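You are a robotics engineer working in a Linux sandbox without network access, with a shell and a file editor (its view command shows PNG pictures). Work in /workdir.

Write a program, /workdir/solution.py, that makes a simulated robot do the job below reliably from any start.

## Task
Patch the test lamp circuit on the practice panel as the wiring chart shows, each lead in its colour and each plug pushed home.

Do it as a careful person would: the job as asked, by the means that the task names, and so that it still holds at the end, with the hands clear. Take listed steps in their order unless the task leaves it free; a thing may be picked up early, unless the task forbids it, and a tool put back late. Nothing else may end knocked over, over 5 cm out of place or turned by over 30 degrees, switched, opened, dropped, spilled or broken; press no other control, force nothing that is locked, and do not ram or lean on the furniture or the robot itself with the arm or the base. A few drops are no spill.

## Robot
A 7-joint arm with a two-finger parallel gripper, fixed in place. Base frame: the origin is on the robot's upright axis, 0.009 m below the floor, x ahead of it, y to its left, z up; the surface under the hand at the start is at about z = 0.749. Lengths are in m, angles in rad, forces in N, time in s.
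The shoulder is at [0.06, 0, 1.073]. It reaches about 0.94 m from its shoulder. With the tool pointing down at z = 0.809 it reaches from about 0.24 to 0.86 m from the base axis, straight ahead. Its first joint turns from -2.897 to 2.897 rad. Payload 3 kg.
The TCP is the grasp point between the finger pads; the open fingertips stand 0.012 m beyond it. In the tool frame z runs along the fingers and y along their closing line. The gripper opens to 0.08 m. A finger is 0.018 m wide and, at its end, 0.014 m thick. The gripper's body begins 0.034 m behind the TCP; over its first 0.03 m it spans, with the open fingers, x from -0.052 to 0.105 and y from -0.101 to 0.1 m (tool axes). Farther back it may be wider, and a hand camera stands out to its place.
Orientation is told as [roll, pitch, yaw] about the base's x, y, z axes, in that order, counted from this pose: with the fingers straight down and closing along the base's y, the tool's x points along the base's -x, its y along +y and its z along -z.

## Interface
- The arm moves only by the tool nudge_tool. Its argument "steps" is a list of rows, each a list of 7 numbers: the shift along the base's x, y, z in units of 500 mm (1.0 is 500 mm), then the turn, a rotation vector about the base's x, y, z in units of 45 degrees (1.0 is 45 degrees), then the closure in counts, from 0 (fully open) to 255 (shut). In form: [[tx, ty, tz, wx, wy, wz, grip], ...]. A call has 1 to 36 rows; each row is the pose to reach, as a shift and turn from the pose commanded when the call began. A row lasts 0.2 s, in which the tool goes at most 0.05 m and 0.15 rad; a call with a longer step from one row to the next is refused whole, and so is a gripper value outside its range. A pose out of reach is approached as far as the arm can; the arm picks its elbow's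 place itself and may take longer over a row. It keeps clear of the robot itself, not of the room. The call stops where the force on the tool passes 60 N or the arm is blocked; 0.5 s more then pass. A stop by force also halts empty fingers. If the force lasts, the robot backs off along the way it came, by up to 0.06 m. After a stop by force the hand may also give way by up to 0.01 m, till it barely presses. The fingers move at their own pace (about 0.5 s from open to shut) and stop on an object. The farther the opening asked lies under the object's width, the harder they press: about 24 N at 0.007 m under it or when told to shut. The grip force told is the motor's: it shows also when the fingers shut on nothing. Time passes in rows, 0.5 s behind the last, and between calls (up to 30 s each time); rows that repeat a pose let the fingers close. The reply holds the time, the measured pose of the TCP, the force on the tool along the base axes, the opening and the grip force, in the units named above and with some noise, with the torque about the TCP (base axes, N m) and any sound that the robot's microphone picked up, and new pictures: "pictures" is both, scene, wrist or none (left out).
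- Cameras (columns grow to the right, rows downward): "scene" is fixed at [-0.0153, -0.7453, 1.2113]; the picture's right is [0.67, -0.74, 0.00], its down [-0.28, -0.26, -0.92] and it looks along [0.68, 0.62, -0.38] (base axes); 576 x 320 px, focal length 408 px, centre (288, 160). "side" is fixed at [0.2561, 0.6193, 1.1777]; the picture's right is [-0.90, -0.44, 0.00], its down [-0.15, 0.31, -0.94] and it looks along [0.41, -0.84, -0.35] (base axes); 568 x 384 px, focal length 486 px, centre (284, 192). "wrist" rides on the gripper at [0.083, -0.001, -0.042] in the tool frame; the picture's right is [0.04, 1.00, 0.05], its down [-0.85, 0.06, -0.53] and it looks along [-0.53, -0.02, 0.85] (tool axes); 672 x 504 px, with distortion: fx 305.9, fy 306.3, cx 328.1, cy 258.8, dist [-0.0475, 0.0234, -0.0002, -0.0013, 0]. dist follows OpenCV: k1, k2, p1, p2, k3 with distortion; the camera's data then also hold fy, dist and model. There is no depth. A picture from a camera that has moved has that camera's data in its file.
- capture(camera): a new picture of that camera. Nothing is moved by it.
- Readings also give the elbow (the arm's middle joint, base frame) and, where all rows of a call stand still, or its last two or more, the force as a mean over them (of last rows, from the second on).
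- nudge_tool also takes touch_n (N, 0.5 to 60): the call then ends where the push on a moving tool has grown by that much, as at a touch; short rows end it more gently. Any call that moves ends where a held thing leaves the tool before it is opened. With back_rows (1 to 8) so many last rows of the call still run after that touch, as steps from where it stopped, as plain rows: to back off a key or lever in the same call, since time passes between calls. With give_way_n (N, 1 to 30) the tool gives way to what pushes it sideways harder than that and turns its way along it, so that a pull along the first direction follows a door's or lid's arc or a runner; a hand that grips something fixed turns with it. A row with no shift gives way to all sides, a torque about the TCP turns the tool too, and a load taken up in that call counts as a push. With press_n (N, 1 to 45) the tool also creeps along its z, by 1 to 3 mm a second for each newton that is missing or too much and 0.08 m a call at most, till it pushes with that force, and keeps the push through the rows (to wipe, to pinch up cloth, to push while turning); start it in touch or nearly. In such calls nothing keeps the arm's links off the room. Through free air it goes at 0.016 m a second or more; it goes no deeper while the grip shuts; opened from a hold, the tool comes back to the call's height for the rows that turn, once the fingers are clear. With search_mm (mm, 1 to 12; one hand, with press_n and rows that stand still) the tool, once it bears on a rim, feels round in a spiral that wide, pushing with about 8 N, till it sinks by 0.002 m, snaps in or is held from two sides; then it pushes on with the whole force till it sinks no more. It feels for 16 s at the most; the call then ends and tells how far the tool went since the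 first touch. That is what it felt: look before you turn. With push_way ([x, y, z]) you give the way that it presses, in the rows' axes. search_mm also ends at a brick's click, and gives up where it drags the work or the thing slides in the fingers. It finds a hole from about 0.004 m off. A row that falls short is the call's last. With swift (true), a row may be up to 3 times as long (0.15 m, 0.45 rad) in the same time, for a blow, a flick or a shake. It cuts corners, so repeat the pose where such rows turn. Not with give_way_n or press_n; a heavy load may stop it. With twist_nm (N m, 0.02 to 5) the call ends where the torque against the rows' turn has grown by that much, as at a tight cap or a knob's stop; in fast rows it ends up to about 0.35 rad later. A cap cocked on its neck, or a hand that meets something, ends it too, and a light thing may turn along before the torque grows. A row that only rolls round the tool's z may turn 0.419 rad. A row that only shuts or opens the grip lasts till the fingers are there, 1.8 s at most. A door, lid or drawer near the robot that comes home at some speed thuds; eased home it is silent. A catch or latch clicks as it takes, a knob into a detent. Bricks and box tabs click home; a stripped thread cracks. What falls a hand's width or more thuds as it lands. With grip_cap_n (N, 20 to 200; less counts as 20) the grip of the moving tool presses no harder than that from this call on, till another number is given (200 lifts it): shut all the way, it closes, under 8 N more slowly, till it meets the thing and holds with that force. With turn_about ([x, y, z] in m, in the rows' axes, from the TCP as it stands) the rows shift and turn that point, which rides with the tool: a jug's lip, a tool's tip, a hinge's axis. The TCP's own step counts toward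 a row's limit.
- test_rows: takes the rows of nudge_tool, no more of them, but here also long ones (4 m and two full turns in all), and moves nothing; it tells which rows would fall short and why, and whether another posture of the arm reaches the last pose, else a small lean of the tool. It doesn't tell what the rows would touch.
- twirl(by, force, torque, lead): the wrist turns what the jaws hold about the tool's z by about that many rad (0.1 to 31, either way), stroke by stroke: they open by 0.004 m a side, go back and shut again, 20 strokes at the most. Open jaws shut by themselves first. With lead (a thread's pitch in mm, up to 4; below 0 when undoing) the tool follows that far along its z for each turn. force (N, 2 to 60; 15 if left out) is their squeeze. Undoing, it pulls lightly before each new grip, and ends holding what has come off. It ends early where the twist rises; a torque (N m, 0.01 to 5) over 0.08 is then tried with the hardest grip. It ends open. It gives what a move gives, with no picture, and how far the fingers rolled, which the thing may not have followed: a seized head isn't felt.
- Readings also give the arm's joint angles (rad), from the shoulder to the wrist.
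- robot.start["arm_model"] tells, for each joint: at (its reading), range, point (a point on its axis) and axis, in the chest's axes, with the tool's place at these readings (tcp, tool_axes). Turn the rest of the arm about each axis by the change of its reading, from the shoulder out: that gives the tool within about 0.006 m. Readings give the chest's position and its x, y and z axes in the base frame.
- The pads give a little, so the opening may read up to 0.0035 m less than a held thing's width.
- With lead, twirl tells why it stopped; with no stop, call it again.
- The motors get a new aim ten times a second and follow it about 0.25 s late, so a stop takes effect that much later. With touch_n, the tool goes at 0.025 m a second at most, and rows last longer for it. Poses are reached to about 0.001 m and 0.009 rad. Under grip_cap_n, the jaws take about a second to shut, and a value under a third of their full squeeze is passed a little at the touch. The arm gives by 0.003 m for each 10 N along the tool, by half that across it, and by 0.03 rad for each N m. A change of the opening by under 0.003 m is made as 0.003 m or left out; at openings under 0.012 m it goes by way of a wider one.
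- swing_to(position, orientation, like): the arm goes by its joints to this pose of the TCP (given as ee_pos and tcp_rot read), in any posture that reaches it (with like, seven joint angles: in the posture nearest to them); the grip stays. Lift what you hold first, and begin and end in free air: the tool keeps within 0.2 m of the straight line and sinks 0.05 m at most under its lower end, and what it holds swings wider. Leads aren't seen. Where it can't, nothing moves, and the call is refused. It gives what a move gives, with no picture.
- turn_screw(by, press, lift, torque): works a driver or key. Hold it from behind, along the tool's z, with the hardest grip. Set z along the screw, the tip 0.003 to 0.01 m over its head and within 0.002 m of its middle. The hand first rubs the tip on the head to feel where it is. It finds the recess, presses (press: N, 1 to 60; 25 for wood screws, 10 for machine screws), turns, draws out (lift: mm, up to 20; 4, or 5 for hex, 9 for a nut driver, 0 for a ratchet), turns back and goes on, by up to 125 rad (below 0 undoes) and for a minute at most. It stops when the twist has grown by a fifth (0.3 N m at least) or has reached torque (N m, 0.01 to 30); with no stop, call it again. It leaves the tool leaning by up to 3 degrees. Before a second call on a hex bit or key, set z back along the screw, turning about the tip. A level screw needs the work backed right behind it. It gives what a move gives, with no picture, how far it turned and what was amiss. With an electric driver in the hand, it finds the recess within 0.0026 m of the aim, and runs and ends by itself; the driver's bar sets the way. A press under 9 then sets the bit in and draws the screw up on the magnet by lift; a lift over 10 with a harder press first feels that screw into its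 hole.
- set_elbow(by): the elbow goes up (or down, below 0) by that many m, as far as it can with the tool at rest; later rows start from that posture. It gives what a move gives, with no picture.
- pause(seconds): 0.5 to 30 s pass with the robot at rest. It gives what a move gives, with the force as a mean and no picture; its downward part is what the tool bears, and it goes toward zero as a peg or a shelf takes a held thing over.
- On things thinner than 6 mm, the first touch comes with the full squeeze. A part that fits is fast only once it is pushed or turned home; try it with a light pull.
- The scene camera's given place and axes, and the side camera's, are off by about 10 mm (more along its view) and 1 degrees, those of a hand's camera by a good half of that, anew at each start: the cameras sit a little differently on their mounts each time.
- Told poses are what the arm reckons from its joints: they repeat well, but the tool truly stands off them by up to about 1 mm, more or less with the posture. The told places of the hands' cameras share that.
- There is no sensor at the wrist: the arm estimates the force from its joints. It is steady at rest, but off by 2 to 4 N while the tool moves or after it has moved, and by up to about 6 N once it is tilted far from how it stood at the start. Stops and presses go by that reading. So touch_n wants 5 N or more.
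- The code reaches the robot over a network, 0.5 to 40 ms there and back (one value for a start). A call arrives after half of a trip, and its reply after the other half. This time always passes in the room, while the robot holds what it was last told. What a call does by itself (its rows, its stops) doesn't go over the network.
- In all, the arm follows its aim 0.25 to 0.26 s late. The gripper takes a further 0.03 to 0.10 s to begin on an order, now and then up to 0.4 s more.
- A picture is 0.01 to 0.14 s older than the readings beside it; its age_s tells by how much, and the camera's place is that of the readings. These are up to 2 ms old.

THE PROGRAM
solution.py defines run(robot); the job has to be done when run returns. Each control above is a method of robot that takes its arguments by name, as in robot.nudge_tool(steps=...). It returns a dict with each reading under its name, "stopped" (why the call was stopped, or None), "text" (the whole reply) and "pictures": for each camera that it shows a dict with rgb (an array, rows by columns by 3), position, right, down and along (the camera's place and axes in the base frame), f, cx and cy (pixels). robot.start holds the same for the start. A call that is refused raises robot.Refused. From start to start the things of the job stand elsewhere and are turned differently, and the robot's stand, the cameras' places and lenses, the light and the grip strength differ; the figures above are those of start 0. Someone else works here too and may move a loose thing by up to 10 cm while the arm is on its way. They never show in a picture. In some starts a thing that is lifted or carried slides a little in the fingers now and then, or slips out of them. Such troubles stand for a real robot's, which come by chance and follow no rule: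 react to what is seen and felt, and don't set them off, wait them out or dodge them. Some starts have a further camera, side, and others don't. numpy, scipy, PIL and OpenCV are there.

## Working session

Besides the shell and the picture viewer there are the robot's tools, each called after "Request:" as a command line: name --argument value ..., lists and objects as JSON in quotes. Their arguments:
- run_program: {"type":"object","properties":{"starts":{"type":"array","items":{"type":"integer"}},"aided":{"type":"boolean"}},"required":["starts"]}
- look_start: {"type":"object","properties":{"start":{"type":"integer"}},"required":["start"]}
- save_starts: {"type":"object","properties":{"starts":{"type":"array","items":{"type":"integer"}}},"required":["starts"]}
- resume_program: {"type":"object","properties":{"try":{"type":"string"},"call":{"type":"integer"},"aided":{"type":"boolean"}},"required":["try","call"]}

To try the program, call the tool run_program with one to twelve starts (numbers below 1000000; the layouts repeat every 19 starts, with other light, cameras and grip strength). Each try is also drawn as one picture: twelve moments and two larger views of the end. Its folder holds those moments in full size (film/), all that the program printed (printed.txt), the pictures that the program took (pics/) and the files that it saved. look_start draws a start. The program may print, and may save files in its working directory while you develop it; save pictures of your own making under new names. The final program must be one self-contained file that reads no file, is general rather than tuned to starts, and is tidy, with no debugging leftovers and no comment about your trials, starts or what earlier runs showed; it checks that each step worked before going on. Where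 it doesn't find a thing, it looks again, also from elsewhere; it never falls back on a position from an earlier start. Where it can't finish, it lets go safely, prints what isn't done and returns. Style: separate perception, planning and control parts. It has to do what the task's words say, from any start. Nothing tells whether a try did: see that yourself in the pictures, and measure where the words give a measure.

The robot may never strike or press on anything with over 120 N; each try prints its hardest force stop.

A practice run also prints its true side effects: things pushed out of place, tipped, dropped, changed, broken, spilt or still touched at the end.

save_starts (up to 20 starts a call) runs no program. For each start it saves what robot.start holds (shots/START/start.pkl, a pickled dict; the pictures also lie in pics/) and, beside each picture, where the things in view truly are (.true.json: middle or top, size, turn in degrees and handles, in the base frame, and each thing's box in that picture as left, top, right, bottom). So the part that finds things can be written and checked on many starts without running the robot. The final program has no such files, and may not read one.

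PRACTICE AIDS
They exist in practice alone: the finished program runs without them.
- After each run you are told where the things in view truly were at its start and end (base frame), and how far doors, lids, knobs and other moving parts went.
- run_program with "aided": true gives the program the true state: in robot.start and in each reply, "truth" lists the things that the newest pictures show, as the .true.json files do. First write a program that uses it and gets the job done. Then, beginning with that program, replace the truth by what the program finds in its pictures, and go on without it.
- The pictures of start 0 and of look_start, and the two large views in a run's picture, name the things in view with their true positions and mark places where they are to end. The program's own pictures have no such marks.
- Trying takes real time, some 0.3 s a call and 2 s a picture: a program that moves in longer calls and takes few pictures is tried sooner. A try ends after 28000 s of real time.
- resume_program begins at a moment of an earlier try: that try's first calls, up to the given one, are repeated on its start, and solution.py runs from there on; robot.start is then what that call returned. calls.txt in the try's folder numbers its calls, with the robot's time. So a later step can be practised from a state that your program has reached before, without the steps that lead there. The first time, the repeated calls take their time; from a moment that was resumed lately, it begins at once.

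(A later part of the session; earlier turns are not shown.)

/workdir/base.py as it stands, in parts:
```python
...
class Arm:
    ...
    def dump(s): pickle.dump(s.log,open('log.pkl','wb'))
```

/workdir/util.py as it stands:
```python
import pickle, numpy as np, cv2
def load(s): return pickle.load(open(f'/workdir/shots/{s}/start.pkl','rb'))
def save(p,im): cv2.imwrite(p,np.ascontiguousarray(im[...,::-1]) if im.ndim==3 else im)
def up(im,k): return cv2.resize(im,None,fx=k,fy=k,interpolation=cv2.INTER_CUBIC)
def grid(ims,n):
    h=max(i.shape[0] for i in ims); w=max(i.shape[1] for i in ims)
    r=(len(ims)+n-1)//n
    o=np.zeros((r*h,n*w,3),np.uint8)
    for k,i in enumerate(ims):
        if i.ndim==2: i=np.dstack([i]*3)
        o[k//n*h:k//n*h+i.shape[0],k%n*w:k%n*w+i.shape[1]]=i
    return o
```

Request:
run_program --starts '[0]' --aided true

```text
start 0: the program ran to its end; ended at 37 s after 22 calls; force stops 0; side effects: pp red2 a is still touched; picture: runs/002_start0/film.png
truly, at the start (base frame, m): red patch lead middle [0.685, 0.122, 0.776]; red patch plug middle [0.594, 0.124, 0.791], turned -100.0 degrees; red patch plug middle [0.6, 0.163, 0.791], turned -101.0 degrees; red patch lead middle [0.606, -0.397, 0.776]; red patch plug middle [0.52, -0.357, 0.791], turned -100.0 degrees; red patch plug middle [0.514, -0.396, 0.791], turned -101.0 degrees; yellow patch lead middle [0.674, 0.045, 0.776]; yellow patch plug middle [0.582, 0.046, 0.791], turned -101.0 degrees; yellow patch plug middle [0.588, 0.085, 0.791], turned -101.0 degrees; yellow patch lead middle [0.585, -0.539, 0.776]; yellow patch plug middle [0.496, -0.513, 0.791], turned -97.0 degrees; yellow patch plug middle [0.491, -0.551, 0.791], turned -97.0 degrees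; blue patch lead middle [0.595, -0.468, 0.776]; blue patch plug middle [0.508, -0.435, 0.791], turned -99.0 degrees; blue patch plug middle [0.502, -0.474, 0.791], turned -99.0 degrees; black patch lead middle [0.7, 0.214, 0.776]
truly, at the end (base frame, m): red patch lead middle [0.685, 0.122, 0.776]; red patch plug middle [0.594, 0.124, 0.791], turned -100.0 degrees; red patch plug middle [0.6, 0.163, 0.791], turned -101.0 degrees; red patch lead middle [0.617, -0.353, 0.798]; red patch plug middle [0.566, -0.259, 0.849], turned -101.0 degrees; red patch plug middle [0.514, -0.396, 0.791], turned -101.0 degrees; yellow patch lead middle [0.674, 0.045, 0.776]; yellow patch plug middle [0.582, 0.046, 0.791], turned -101.0 degrees; yellow patch plug middle [0.588, 0.085, 0.791], turned -101.0 degrees; yellow patch lead middle [0.585, -0.539, 0.776]; yellow patch plug middle [0.496, -0.513, 0.791], turned -97.0 degrees; yellow patch plug middle [0.491, -0.551, 0.791], turned -97.0 degrees; blue patch lead middle [0.595, -0.468, 0.776]; blue patch plug middle [0.508, -0.435, 0.791], turned -99.0 degrees; blue patch plug middle [0.502, -0.474, 0.791], turned -99.0 degrees; black patch lead middle [0.7, 0.214, 0.776]
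6] | joints allow a turn about the tool's z of: [3.142, -3.84]
-- pull [ 0.5197 -0.3567  0.8185] {} 1.3s
    clock: 31.1 | ee_pos: [0.5197, -0.3565, 0.819] | tcp_rot: [0.009, 0.004, -0.153] | contact_force: [-0.4, 1.2, -1.1] | mean force: [-0.49, 1.27, -1.09] | torque: [-0.11, 0.07, -0.22] | gripper_width: 0.0126 | grip_force: 23.7 | joint angles: [-0.586, 0.501, -0.072, 2.091, 0.075, 0.559, -0.56] | joints allow a turn about the tool's z of: [3.142, -3.84]
-- pull [ 0.5197 -0.3565  0.823 ] {} 1.4s
    clock: 32.2 | ee_pos: [0.5197, -0.3566, 0.8233] | tcp_rot: [0.009, 0.004, -0.153] | contact_force: [0.7, 1.1, -1.6] | mean force: [0.16, 1.12, -1.59] | torque: [-0.09, 0.11, -0.3] | gripper_width: 0.0126 | grip_force: 23.7 | joint angles: [-0.586, 0.492, -0.072, 2.091, 0.075, 0.565, -0.559] | joints allow a turn about the tool's z of: [3.142, -3.84]
-- pull [ 0.5197 -0.3566  0.8273] {} 1.3s
    clock: 33.3 | ee_pos: [0.5197, -0.3564, 0.8273] | tcp_rot: [0.009, 0.004, -0.153] | contact_force: [-1.4, 1.1, -0.8] | mean force: [-1.18, 1.46, -0.59] | torque: [-0.09, -0.03, -0.21] | gripper_width: 0.0126 | grip_force: 24.0 | joint angles: [-0.585, 0.483, -0.073, 2.093, 0.073, 0.574, -0.559] | joints allow a turn about the tool's z of: [3.142, -3.84]
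-- pull [ 0.5197 -0.3564  0.8313] {} 1.4s
    clock: 34.4 | ee_pos: [0.5199, -0.3567, 0.831] | tcp_rot: [0.009, 0.004, -0.153] | contact_force: [-2.2, 2.3, -2.9] | mean force: [-1.99, 1.98, -2.74] | torque: [-0.22, -0.05, -0.22] | gripper_width: 0.0126 | grip_force: 24.2 | joint angles: [-0.585, 0.475, -0.073, 2.094, 0.072, 0.581, -0.557] | joints allow a turn about the tool's z of: [3.142, -3.84]
-- lifted [ 0.5199 -0.3567  0.861 ] {'pictures': 'both'} 2.3s
    clock: 35.5 | ee_pos: [0.5198, -0.3567, 0.8611] | tcp_rot: [0.009, 0.004, -0.153] | contact_force: [-0.6, 2.2, -1.5] | mean force: [-0.9, 2.53, -1.5] | torque: [-0.2, -0.02, -0.04] | gripper_width: 0.0126 | grip_force: 23.8 | joint angles: [-0.579, 0.412, -0.08, 2.098, 0.065, 0.641, -0.552] | joints allow a turn about the tool's z of: [3.142, -3.84]
-- carried [ 0.5655 -0.2584  0.865 ] {'pictures': 'both'} 3.4s
    clock: 37.1 | ee_pos: [0.5657, -0.2585, 0.8653] | tcp_rot: [0.005, 0.002, -0.147] | contact_force: [1.8, 1.7, 0.8] | mean force: [0.93, 1.82, -0.01] | torque: [-0.19, 0.14, -0.09] | gripper_width: 0.0126 | grip_force: 24.2 | joint angles: [-0.429, 0.37, -0.044, 2.155, 0.035, 0.621, -0.353] | joints allow a turn about the tool's z of: [2.967, -4.014]
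```

```bash
cd /workdir; ls -R runs/002_start0 | head -90; cut -c1-420 runs/002_start0/printed.txt | head -40; cat runs/002_start0/calls.txt | head -5
```

```text
runs/002_start0:
calls.txt
film
film.png
log.pkl
pics
printed.txt
solution.py

runs/002_start0/film:
00_0s.png
01_2s.png
02_3s.png
03_10s.png
04_12s.png
05_18s.png
06_26s.png
07_28s.png
08_33s.png
09_36s.png
10_37s.png
11_37s.png

runs/002_start0/pics:
000_scene.json
000_scene.png
000_side.json
000_side.png
000_wrist.json
000_wrist.png
001_scene.json
001_scene.png
001_wrist.json
001_wrist.png
002_scene.json
002_scene.png
002_wrist.json
002_wrist.png
003_wrist.json
003_wrist.png
004_wrist.json
004_wrist.png
005_wrist.json
005_wrist.png
007_scene.json
007_scene.png
007_wrist.json
007_wrist.png
008_wrist.json
008_wrist.png
009_wrist.json
009_wrist.png
010_wrist.json
010_wrist.png
011_wrist.json
011_wrist.png
013_wrist.json
013_wrist.png
014_scene.json
014_scene.png
014_wrist.json
014_wrist.png
015_scene.json
015_scene.png
015_wrist.json
015_wrist.png
016_scene.json
016_scene.png
016_wrist.json
016_wrist.png
024_scene.json
024_scene.png
024_wrist.json
024_wrist.png
025_scene.json
025_scene.png
025_wrist.json
025_wrist.png
dict_keys(['stopped', 'text', 'clock', 'ee_pos', 'tcp_rot', 'contact_force', 'torque', 'gripper_width', 'grip_force', 'joint angles', 'elbow', 'chest position', 'chest axes', 'truth', 'pictures', 'arm_model']) [{'name': 'red patch lead', 'centre': [0.685, 0.122, 0.776], 'corners': [[0.605, 0.122, 0.795], [0.742, 0.089, 0.768], [0.752, 0.122, 0.768], [0.612, 0.16, 0.795]], 'top_z': 0.795}, {'name': 'red patch plug', '
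-- over [ 0.551 -0.155  1.035] {'pictures': 'both'} 1.8s
    clock: 1.7 | ee_pos: [0.5509, -0.1548, 1.0346] | tcp_rot: [0.002, -0.002, -0.147] | contact_force: [-2.1, 2.2, -1.3] | mean force: [-1.21, 2.12, -1.25] | torque: [-0.13, -0.18, -0.05] | gripper_width: 0.08 | grip_force: 0.1 | joint angles: [-0.332, -0.058, 0.024, 2.236, 0.003, 0.962, -0.161] | joints allow a turn about the tool's z of: [2.094, -3.491]
-- over2 [ 0.6301 -0.1671  1.015 ] {'pictures': 'both'} 1.5s
    clock: 3.5 | ee_pos: [0.6305, -0.1671, 1.0149] | tcp_rot: [-0.003, 0.439, -0.157] | contact_force: [-1.8, 1.9, -0.8] | mean force: [-1.52, 1.85, -0.76] | torque: [-0.12, 0.04, 0.02] | gripper_width: 0.08 | grip_force: 0.1 | joint angles: [-0.293, 0.471, 0.033, 1.51, -0.063, 1.597, -0.094] | joints allow a turn about the tool's z of: [2.269, -4.014]
-- v [ 0.6301 -0.1671  0.935 ] {'pictures': 'wrist'} 1.6s
    clock: 5.2 | ee_pos: [0.6297, -0.1674, 0.9359] | tcp_rot: [0.0, -0.002, -0.155] | contact_force: [-1.7, 1.6, -1.5] | mean force: [-1.39, 1.71, -1.28] | torque: [-0.32, -0.05, 0.1] | gripper_width: 0.08 | grip_force: 0.1 | joint angles: [-0.323, 0.3, 0.038, 2.04, -0.016, 0.799, -0.12] | joints allow a turn about the tool's z of: [2.269, -4.189]
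-- v [ 0.6179 -0.1147  0.935 ] {'pictures': 'wrist'} 1.5s
    clock: 7.1 | ee_pos: [0.6177, -0.1148, 0.9347] | tcp_rot: [-0.002, -0.002, 0.464] | contact_force: [-1.1, 1.2, -2.3] | mean force: [-0.86, 1.13, -2.02] | torque: [-0.09, -0.09, -0.08] | gripper_width: 0.08 | grip_force: 0.1 | joint angles: [-0.339, 0.241, 0.138, 2.136, -0.049, 0.766, -0.634] | joints allow a turn about the tool's z of: [2.793, -3.142]
-- v [ 0.6027 -0.2135  0.935 ] {'pictures': 'wrist'} 1.9s
    clock: 9.8 | ee_pos: [0.6024, -0.2134, 0.9351] | tcp_rot: [-0.002, 0.002, -0.766] | contact_force: [0.0, 2.3, -0.6] | mean force: [-0.14, 1.87, -1.3] | torque: [-0.21, 0.24, -0.02] | gripper_width: 0.08 | grip_force: 0.1 | joint angles: [-0.305, 0.276, -0.072, 2.08, 0.026, 0.791, 0.374] | joints allow a turn about the tool's z of: [1.745, -4.189]
-- v [ 0.6498 -0.1701  0.865 ] {'pictures': 'both'} 1.5s
    clock: 11.7 | ee_pos: [0.6508, -0.1699, 0.8644] | tcp_rot: [0.007, 0.004, -0.152] | contact_force: [0.0, 1.0, 0.1] | mean force: [0.06, 1.31, -0.29] | torque: [-0.1, -0.01, 0.0] | gripper_width: 0.08 | grip_force: 0.0 | joint angles: [-0.326, 0.482, 0.047, 1.969, -0.023, 0.696, -0.115] | joints allow a turn about the tool's z of: [2.793, -4.014]
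-- v [ 0.5807 -0.1595  0.865 ] {'pictures': 'wrist'} 1.2s
    clock: 13.1 | ee_pos: [0.5802, -0.1593, 0.8649] | tcp_rot: [-0.005, -0.002, -0.152] | contact_force: [-1.3, 0.7, -1.5] | mean force: [-1.36, 1.47, -1.1] | torque: [0.0, -0.08, -0.03] | gripper_width: 0.08 | grip_force: 0.0 | joint angles: [-0.333, 0.314, 0.037, 2.246, -0.03, 0.578, -0.122] | joints allow a turn about the tool's z of: [2.967, -4.189]
-- v [ 0.5807 -0.1595  0.865 ] {'pictures': 'wrist'} 1.2s
    clock: 14.6 | ee_pos: [0.5805, -0.16, 0.8654] | tcp_rot: [0.007, 0.0, -0.152] | contact_force: [0.0, 0.9, -1.4] | mean force: [-0.08, 1.16, -1.56] | torque: [-0.15, 0.0, -0.01] | gripper_width: 0.0 | grip_force: 18.5 | joint angles: [-0.344, 0.316, 0.044, 2.243, -0.012, 0.585, -0.14] | joints allow a turn about the tool's z of: [2.967, -4.189]
-- v [ 0.5807 -0.1595  0.865 ] {'pictures': 'wrist'} 1.2s
    clock: 16.1 | ee_pos: [0.5812, -0.1589, 0.8654] | tcp_rot: [-0.006, -0.002, -0.152] | contact_force: [-1.5, 1.8, -1.6] | mean force: [-1.5, 1.75, -1.55] | torque: [-0.37, -0.14, -0.02] | gripper_width: 0.0269 | grip_force: 0.0 | joint angles: [-0.333, 0.316, 0.037, 2.243, -0.03, 0.579, -0.12] | joints allow a turn about the tool's z of: [2.967, -4.189]
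-- rackL [0.626 0.137 0.935] {'pictures': 'wrist'} 1.6s
    clock: 18.4 | ee_pos: [0.6261, 0.1373, 0.9345] | tcp_rot: [0.004, 0.002, -0.149] | contact_force: [-1.3, 1.0, -1.3] | mean force: [-0.24, 1.37, -0.37] | torque: [-0.23, -0.25, 0.01] | gripper_width: 0.08 | grip_force: 0.0 | joint angles: [0.044, 0.279, 0.199, 2.084, -0.072, 0.785, 0.435] | joints allow a turn about the tool's z of: [1.745, -4.712]
-- rackR [ 0.5353 -0.4561  0.935 ] {'pictures': 'wrist'} 2.4s
    clock: 22.1 | ee_pos: [0.5349, -0.4569, 0.935] | tcp_rot: [-0.005, 0.0, -0.153] | contact_force: [-1.2, 0.8, -1.5] | mean force: [-1.06, 0.89, -1.4] | torque: [-0.09, 0.07, -0.09] | gripper_width: 0.08 | grip_force: 0.0 | joint angles: [-0.667, 0.48, -0.11, 1.765, 0.059, 0.899, -0.648] | joints allow a turn about the tool's z of: [3.142, -3.491]
-- above [ 0.52  -0.357  0.845] {'pictures': 'both'} 1.5s
    clock: 23.8 | ee_pos: [0.5201, -0.3569, 0.8451] | tcp_rot: [-0.005, 0.0, -0.153] | contact_force: [-0.6, 0.9, -1.3] | mean force: [-0.8, 1.37, -0.93] | torque: [-0.27, -0.16, 0.06] | gripper_width: 0.0267 | grip_force: 0.1 | joint angles: [-0.574, 0.443, -0.084, 2.103, 0.056, 0.595, -0.543] | joints allow a turn about the tool's z of: [3.142, -3.84]
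-- down [ 0.52  -0.357  0.807] {'touch_n': 8, 'pictures': 'both'} 1.8s
    clock: 26.3 | ee_pos: [0.5199, -0.3565, 0.807] | tcp_rot: [0.002, -0.004, -0.154] | contact_force: [-2.5, 0.9, -0.9] | mean force: [-2.15, 1.09, -0.83] | torque: [-0.18, -0.19, 0.15] | gripper_width: 0.0267 | grip_force: 0.0 | joint angles: [-0.588, 0.527, -0.07, 2.093, 0.079, 0.524, -0.56] | joints allow a turn about the tool's z of: [3.142, -3.84]
-- grip [ 0.5199 -0.3565  0.807 ] {'pictures': 'both'} 2.1s
    clock: 27.8 | ee_pos: [0.52, -0.3566, 0.8072] | tcp_rot: [0.007, 0.002, -0.153] | contact_force: [0.4, 0.1, 1.6] | mean force: [-0.13, 0.47, 1.1] | torque: [-0.1, 0.09, 0.01] | gripper_width: 0.0126 | grip_force: 23.7 | joint angles: [-0.59, 0.529, -0.068, 2.086, 0.079, 0.536, -0.562] | joints allow a turn about the tool's z of: [3.142, -3.84]
-- pull [ 0.52   -0.3566  0.8112] {} 1.5s
    clock: 28.9 | ee_pos: [0.5197, -0.3567, 0.8114] | tcp_rot: [0.009, 0.004, -0.153] | contact_force: [-0.7, 1.5, -0.7] | mean force: [-0.47, 1.77, -0.9] | torque: [-0.23, 0.08, -0.1] | gripper_width: 0.0126 | grip_force: 24.2 | joint angles: [-0.588, 0.518, -0.07, 2.087, 0.077, 0.545, -0.562] | joints allow a turn about the tool's z of: [3.142, -3.84]
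-- pull [ 0.5197 -0.3567  0.8154] {} 1.3s
    clock: 30.0 | ee_pos: [0.5197, -0.3567, 0.8145] | tcp_rot: [0.009, 0.004, -0.153] | contact_force: [-1.2, 2.8, -2.1] | mean force: [-1.23, 2.67, -1.99] | torque: [-0.33, -0.02, -0.17] | gripper_width: 0.0126 | grip_force: 23.9 | joint angles: [-0.588, 0.511, -0.07, 2.089, 0.077, 0.55, -0.56] | joints allow a turn about the tool's z of: [3.142, -3.84]
-- pull [ 0.5197 -0.3567  0.8185] {} 1.3s
    clock: 31.1 | ee_pos: [0.5197, -0.3565, 0.819] | tcp_rot: [0.009, 0.004, -0.153] | contact_force: [-0.4, 1.2, -1.1] | mean force: [-0.49, 1.27, -1.09] | torque: [-0.11, 0.07, -0.22] | gripper_width: 0.0126 | grip_force: 23.7 | joint angles: [-0.586, 0.501, -0.072, 2.091, 0.075, 0.559, -0.56] | joints allow a turn about the tool's z of: [3.142, -3.84]
-- pull [ 0.5197 -0.3565  0.823 ] {} 1.4s
    clock: 32.2 | ee_pos: [0.5197, -0.3566, 0.8233] | tcp_rot: [0.009, 0.004, -0.153] | contact_force: [0.7, 1.1, -1.6] | mean force: [0.16, 1.12, -1.59] | torque: [-0.09, 0.11, -0.3] | gripper_width: 0.0126 | grip_force: 23.7 | joint angles: [-0.586, 0.492, -0.072, 2.091, 0.075, 0.565, -0.559] | joints allow a turn about the tool's z of: [3.142, -3.84]
-- pull [ 0.5197 -0.3566  0.8273] {} 1.3s
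    clock: 33.3 | ee_pos: [0.5197, -0.3564, 0.8273] | tcp_rot: [0.009, 0.004, -0.153] | contact_force: [-1.4, 1.1, -0.8] | mean force: [-1.18, 1.46, -0.59] | torque: [-0.09, -0.03, -0.21] | gripper_width: 0.0126 | grip_force: 24.0 | joint angles: [-0.585, 0.483, -0.073, 2.093, 0.073, 0.574, -0.559] | joints allow a turn about the tool's z of: [3.142, -3.84]
-- pull [ 0.5197 -0.3564  0.8313] {} 1.4s
1 1.7 s nudge_tool
2 3.5 s nudge_tool
3 5.2 s nudge_tool
4 7.1 s nudge_tool
5 9.8 s nudge_tool
```

View /workdir/runs/002_start0/film.png

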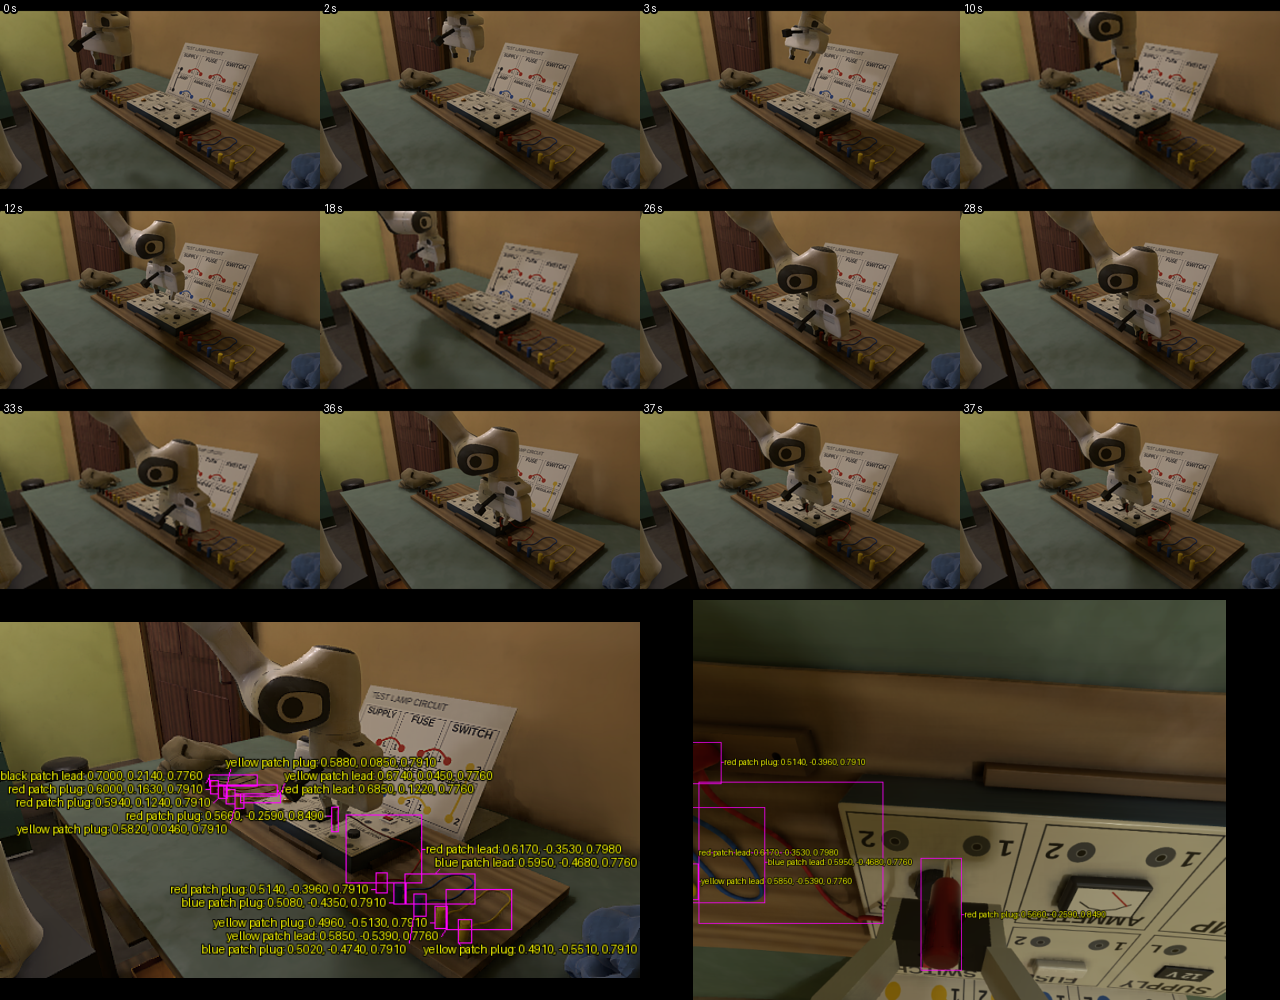

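```bash
cd /workdir; python3 -c "
from util import *
L=pickle.load(open('runs/002_start0/log.pkl','rb'))
ims=[r['pictures']['wrist']['rgb'] for t,r in L if 'wrist' in r.get('pictures',{})]
print(len(ims))
save('v/a.png',grid(ims[:9],3)); save('v/b.png',grid(ims[9:16],3)); save('v/c.png',up(ims[-1],2.5))
"
```

```text
16
```

View /workdir/v/a.png

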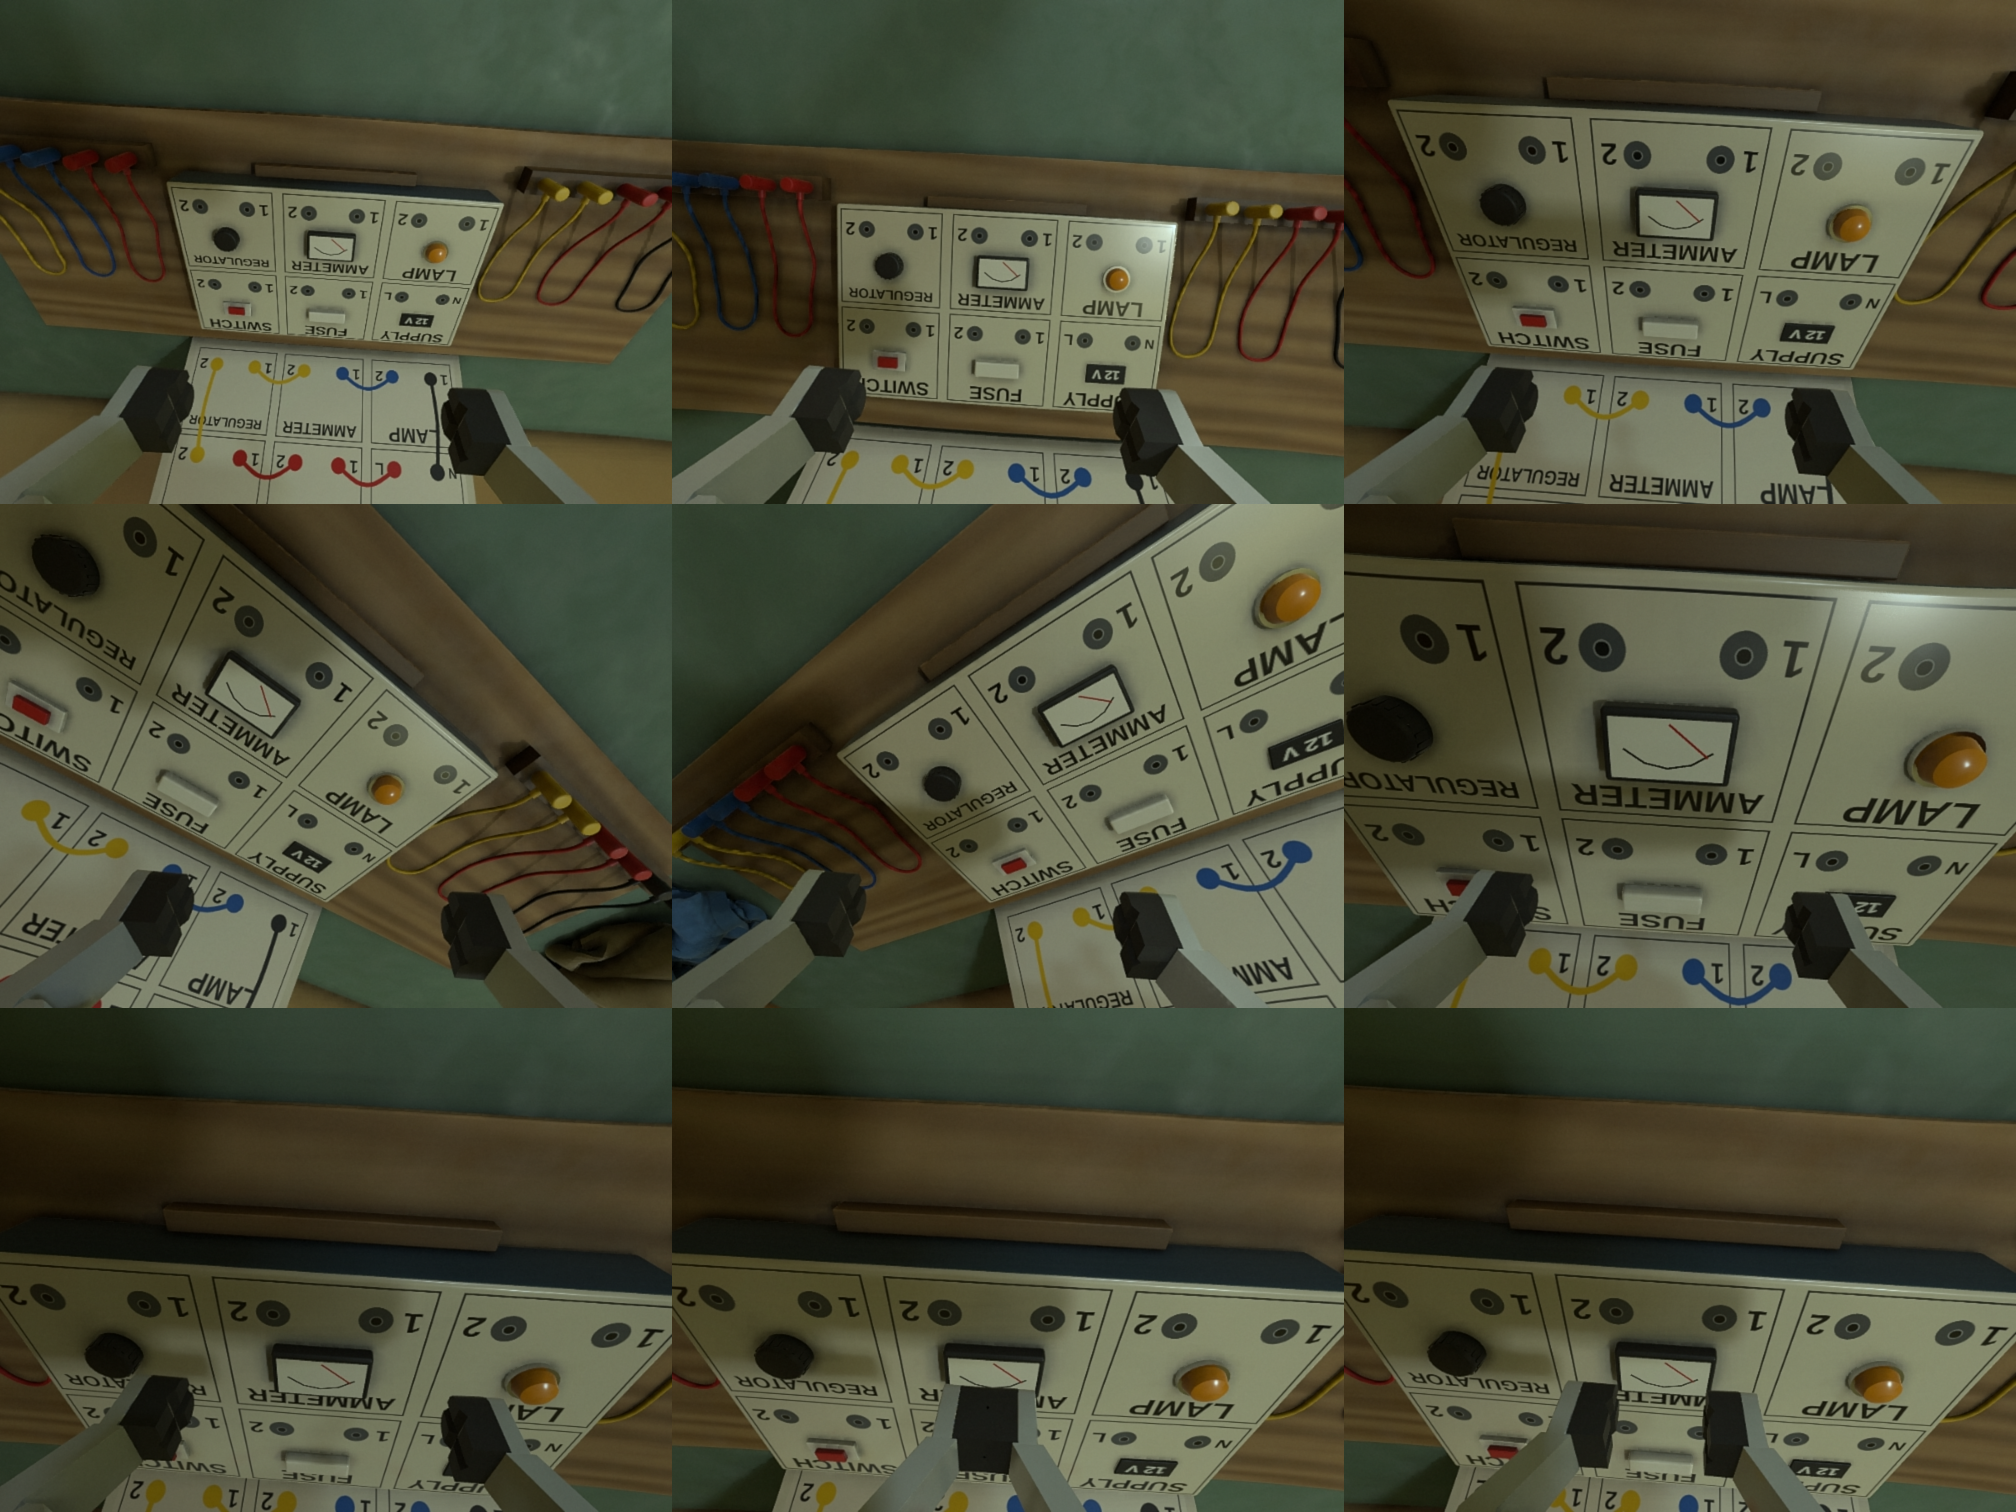

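View /workdir/v/b.png

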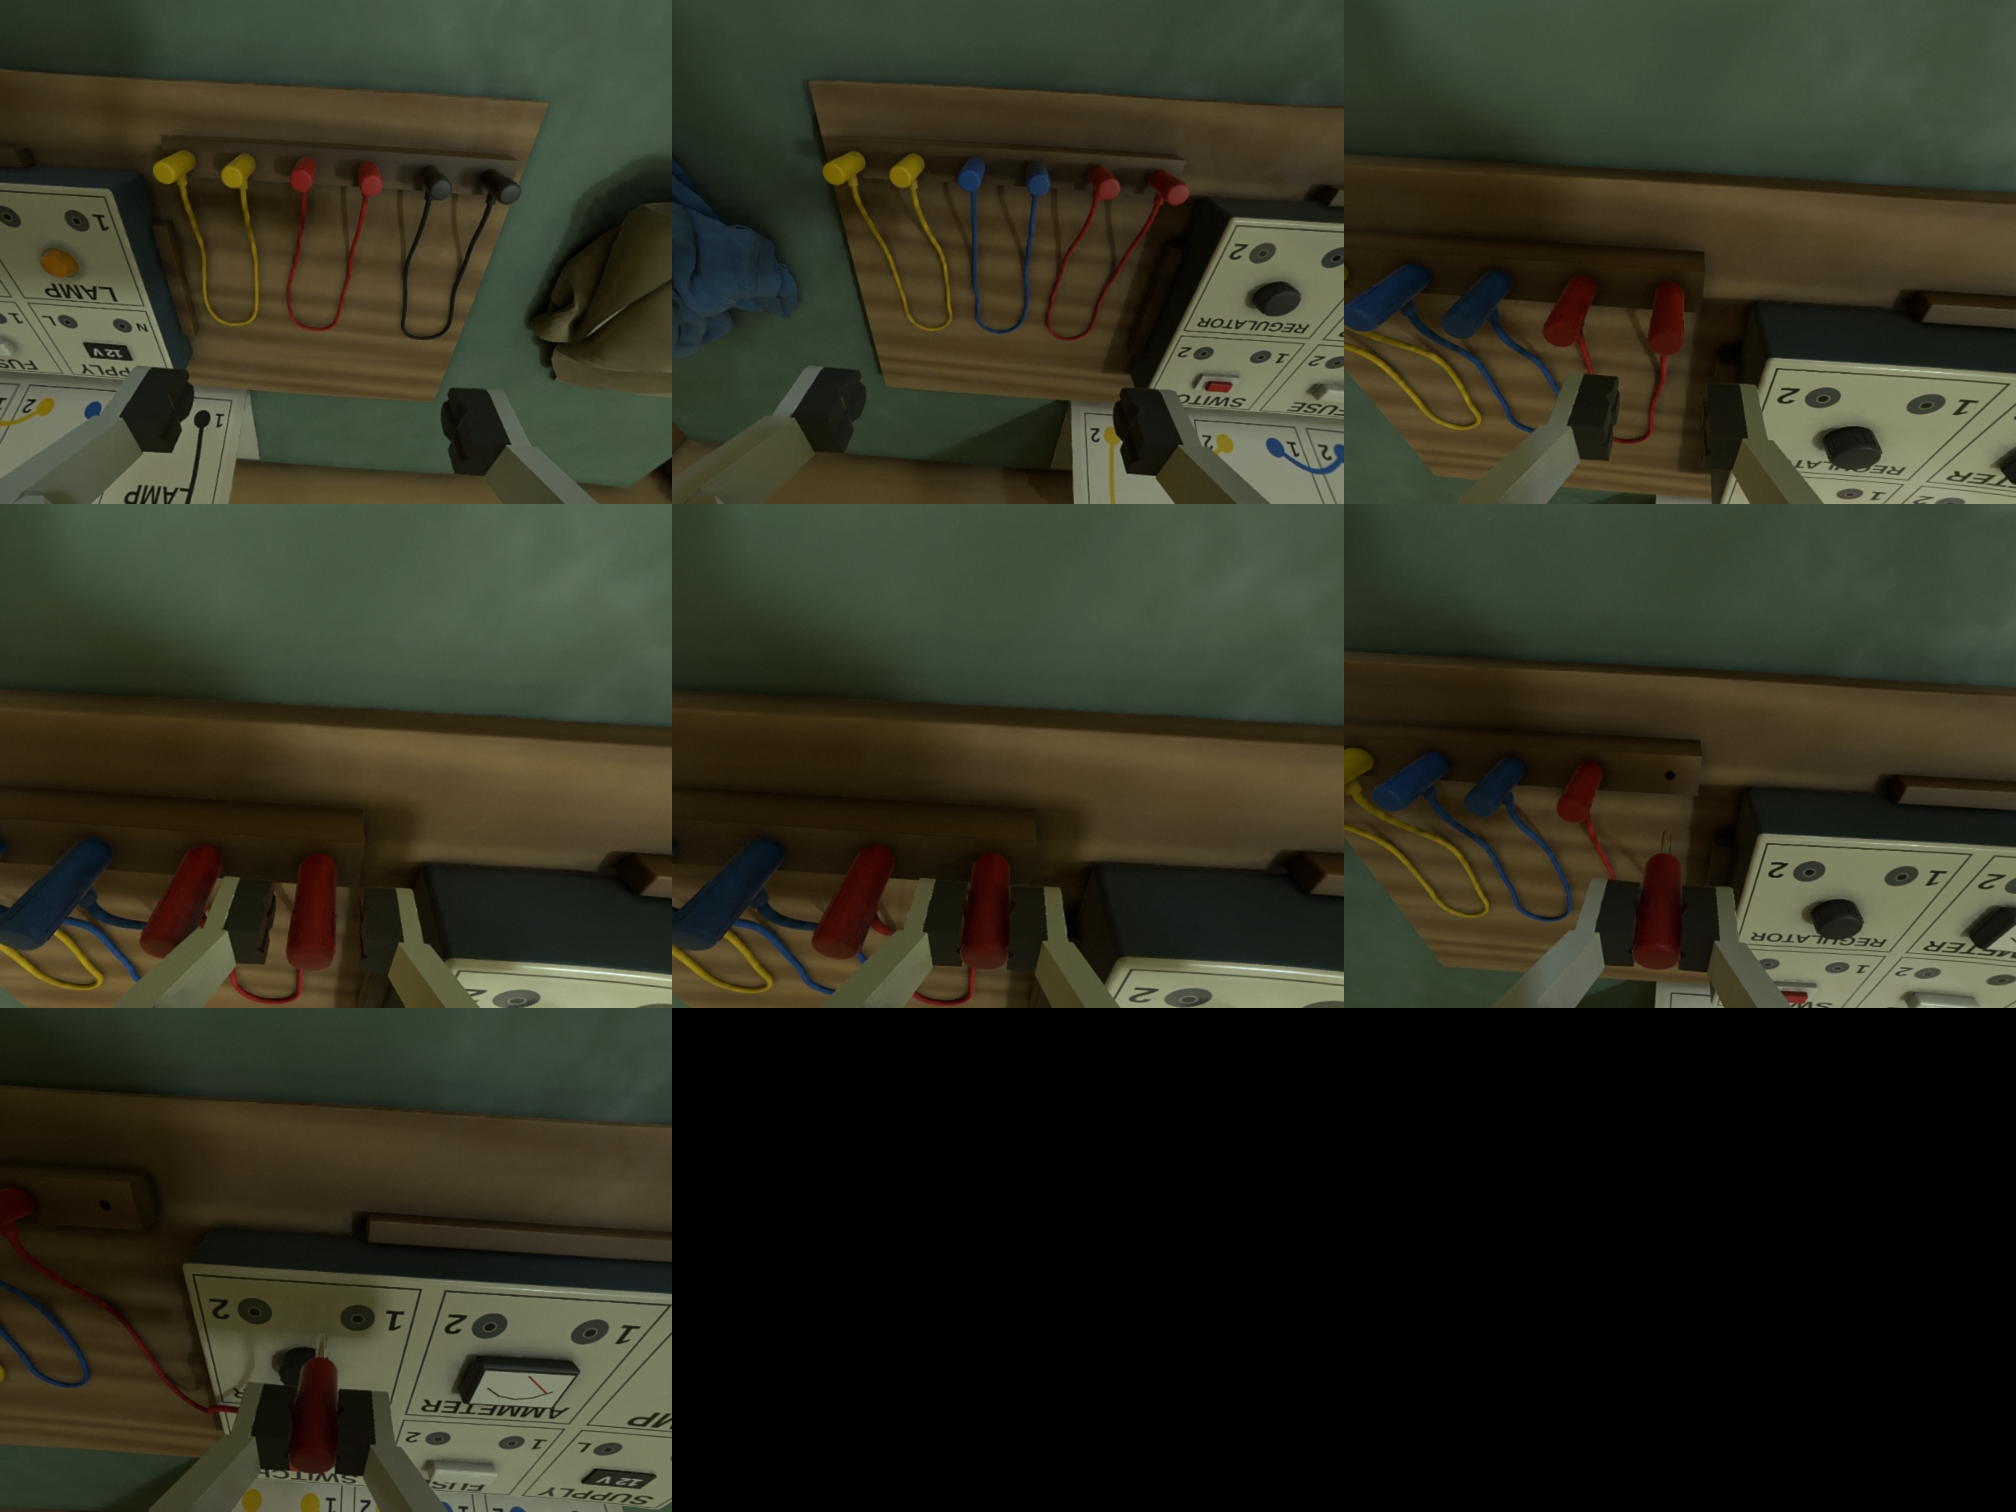

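```bash
cd /workdir; cat > cam0.py <<'E'
import numpy as np, cv2
from scipy.spatial.transform import Rotation as Rot
from scipy.optimize import least_squares
from scipy.ndimage import map_coordinates
class View:
    def __init__(s,pic,mount=np.zeros(6)):
        s.pic=pic; s.rgb=pic['rgb']
        A=Rot.from_matrix(np.array([pic['right'],pic['down'],pic['along']]).T).as_matrix()
        s.o=np.array(pic['position'])+A@mount[:3]; s.A=A@Rot.from_rotvec(mount[3:6]).as_matrix()
        s.f=np.array([pic['f'],pic.get('fy',pic['f'])]); s.c=np.array([pic['cx'],pic['cy']]); s.d=np.array(pic.get('dist',np.zeros(5)),float)
        if len(mount)>6: s.f=s.f*(1+mount[6]); s.c=s.c+mount[7:9]; s.d=s.d+[mount[9],0,0,0,0]
    def project(s,P):
        q=(np.asarray(P)-s.o)@s.A; z=np.maximum(q[...,2],1e-4); x=q[...,0]/z; y=q[...,1]/z; r=np.minimum(x*x+y*y,3)
        k1,k2,p1,p2,k3=s.d; g=1+r*(k1+r*(k2+r*k3))
        return np.stack([x*g+2*p1*x*y+p2*(r+2*x*x),y*g+p1*(r+2*y*y)+2*p2*x*y],-1)*s.f+s.c
    def ray(s,uv):
        K=np.array([[s.f[0],0,s.c[0]],[0,s.f[1],s.c[1]],[0,0,1]])
        n=cv2.undistortPointsIter(np.asarray(uv,float).reshape(-1,1,2),K,s.d,None,None,(3,50,1e-9))[:,0]
        return np.c_[n,np.ones(len(n))]@s.A.T
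    def plane(s,uv,z):
        r=s.ray(uv); return s.o+r*((z-s.o[2])/r[:,2:])
    def sample(s,P,im=None):
        uv=s.project(P).astype(np.float32)
        return cv2.remap(s.rgb.astype(np.float32) if im is None else im,uv[...,0],uv[...,1],cv2.INTER_LINEAR,borderValue=(np.nan,)*3)
def ring(v,c,r0=.0085):
    a=np.linspace(0,2*np.pi,48,endpoint=False); D=np.c_[np.cos(a),np.sin(a),0*a]; c=np.array(c)
    for span in (.005,.002,.0015):
        rr=r0+np.linspace(-span,span,41)
        g=v.sample(c+D[:,None]*rr[None,:,None]).mean(-1)
        if np.isnan(g).any(): return None
        d=cv2.GaussianBlur(np.gradient(g,axis=1),(0,0),sigmaX=.0004/(rr[1]-rr[0]),sigmaY=1e-3)
        e=rr[d.argmax(1)]
        P=c[:2]+D[:,:2]*e[:,None]
        f=least_squares(lambda x:np.linalg.norm(P-x[:2],axis=1)-x[2],[*c[:2],r0],loss='cauchy',f_scale=.0003)
        c[:2]=f.x[:2]; r0=f.x[2]
    return c,r0,np.mean(abs(f.fun)<.0005)
E
cat > a2.py <<'E'
from util import *; from cam0 import *
np.set_printoptions(precision=4,suppress=True,linewidth=200)
L=pickle.load(open('runs/002_start0/log.pkl','rb'))
pics=[r['pictures']['wrist'] for t,r in L if 'wrist' in r.get('pictures',{})]
uv=np.array([[1452,147],[1531,150],[1637,155],[1720,160],[1827,167],[1910,172],[1496,280],[1558,284],[1640,289],[1704,293],[1786,298],[1850,302]])-[1344,0]
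S=View(pics[2]).plane(uv,.803); m=np.zeros(10)
for it in range(4):
    obs=[]
    for i,p in enumerate(pics):
        v=View(p,m)
        for k in range(12):
            r=ring(v,S[k])
            if r and r[2]>.85 and .007<r[1]<.01: obs.append((i,k,v.project(r[0]),r[1]))
    nm=6 if it<3 else 10
    def res(x):
        mm=np.r_[x[25:],np.zeros(10-nm)]; V=[View(p,mm) for p in pics]; P=np.c_[x[:24].reshape(12,2),np.full(12,x[24])]
        return np.concatenate([V[i].project(P[k])-u for i,k,u,_ in obs])
    f=least_squares(res,np.r_[S[:,:2].ravel(),S[0,2],m[:nm]],loss='soft_l1',f_scale=.5,x_scale='jac')
    m=np.r_[f.x[25:],np.zeros(10-nm)]; S=np.c_[f.x[:24].reshape(12,2),np.full(12,f.x[24])]
    print(len(obs),np.sqrt(np.mean(f.fun**2)),m,S[0,2],np.median([o[3] for o in obs]))
    print('  sd',np.sqrt(np.diag(np.linalg.inv(f.jac.T@f.jac)))[24:]*.3)
    if it==2:
        e=f.fun.reshape(-1,2); I=np.array([o[0] for o in obs])
        for i in sorted(set(I)): print(i,(I==i).sum(),e[I==i].mean(0),e[I==i].std(0))
        pickle.dump((m,S),open('v/cal0.pkl','wb'))
        c=S.mean(0); u=np.linalg.svd(S-c)[2][0]; u*=np.sign(u[1]); yaw=np.arctan2(-u[0],u[1]); B=Rot.from_euler('z',yaw)
        print(c,np.degrees(yaw)); print(B.inv().apply(S-c))
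        print(B.inv().apply(np.array([[.582,.046,.815],[.6,.163,.815],[.52,-.357,.815],[.491,-.551,.815]])-c))
        X,Y=np.meshgrid(np.arange(.25,-.15,-.0004),np.arange(.3,-.3,-.0004),indexing='ij')
        save('v/a.png',np.nan_to_num(View(pics[2],m).sample(c+B.apply(np.stack([X,Y,0*X],-1).reshape(-1,3)).reshape(*X.shape,3))*1.5).clip(0,255).astype(np.uint8))
E
python3 a2.py
```

```text
110 0.17818885704448484 [ 0.003  -0.0003 -0.0039 -0.0085  0.0094 -0.0026  0.      0.      0.      0.    ] 0.8051344293299949 0.007736918859200541
  sd [0.0002 0.0001 0.0002 0.0002 0.0004 0.0003 0.0002]
113 0.18449778499314903 [ 0.003  -0.0002 -0.0039 -0.0084  0.0094 -0.0025  0.      0.      0.      0.    ] 0.8051631287173552 0.007851853600149901
  sd [0.0002 0.0001 0.0002 0.0002 0.0004 0.0003 0.0002]
113 0.18433582755947323 [ 0.003  -0.0002 -0.0039 -0.0084  0.0094 -0.0025  0.      0.      0.      0.    ] 0.8051529689773667 0.00785172450586053
  sd [0.0002 0.0001 0.0002 0.0002 0.0004 0.0003 0.0002]
0 12 [0.0204 0.13  ] [0.0923 0.0504]
1 12 [0.0833 0.0093] [0.0704 0.0573]
2 12 [ 0.3261 -0.0109] [0.1306 0.0703]
3 9 [-0.0888 -0.044 ] [0.0621 0.0319]
4 10 [-0.0748 -0.0206] [0.0856 0.0769]
5 10 [ 0.0264 -0.0197] [0.0474 0.0466]
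6 8 [-0.2879  0.3499] [0.1202 0.0712]
7 10 [ 0.0592 -0.1333] [0.1872 0.0702]
8 10 [-0.1335 -0.0122] [0.1856 0.0617]
9 3 [-0.0153  0.1283] [0.0652 0.084 ]
10 3 [ 0.0009 -0.1661] [0.1023 0.0348]
11 3 [-0.3016 -0.3716] [0.1193 0.1254]
14 4 [-0.0932  0.3832] [0.0644 0.1176]
15 7 [ 0.226  -0.1652] [0.0679 0.0324]
[ 0.6357 -0.1689  0.8052] -8.660492345728175
[[-0.0481 -0.1314 -0.    ]
 [-0.0481 -0.0843 -0.    ]
 [-0.0481 -0.0235 -0.    ]
 [-0.0481  0.0235 -0.    ]
 [-0.0481  0.0844 -0.    ]
 [-0.0481  0.1316 -0.    ]
 [ 0.0481 -0.1316 -0.    ]
 [ 0.048  -0.0844 -0.    ]
 [ 0.048  -0.0236 -0.    ]
 [ 0.0481  0.0235 -0.    ]
 [ 0.0481  0.0843 -0.    ]
 [ 0.0481  0.1315 -0.    ]]
[[-0.0854  0.2043  0.0098]
 [-0.0852  0.3227  0.0098]
 [-0.086  -0.2034  0.0098]
 [-0.0855 -0.3996  0.0098]]
113 0.17599401943225265 [ 0.0029 -0.0004 -0.0039 -0.0076  0.009  -0.0024  0.0005 -0.2407 -0.3795 -0.0002] 0.8050190837753127 0.007851724505860495
  sd [0.0003 0.0001 0.0002 0.0003 0.0008 0.0005 0.0002 0.0008 0.182  0.2754 0.0007]
```

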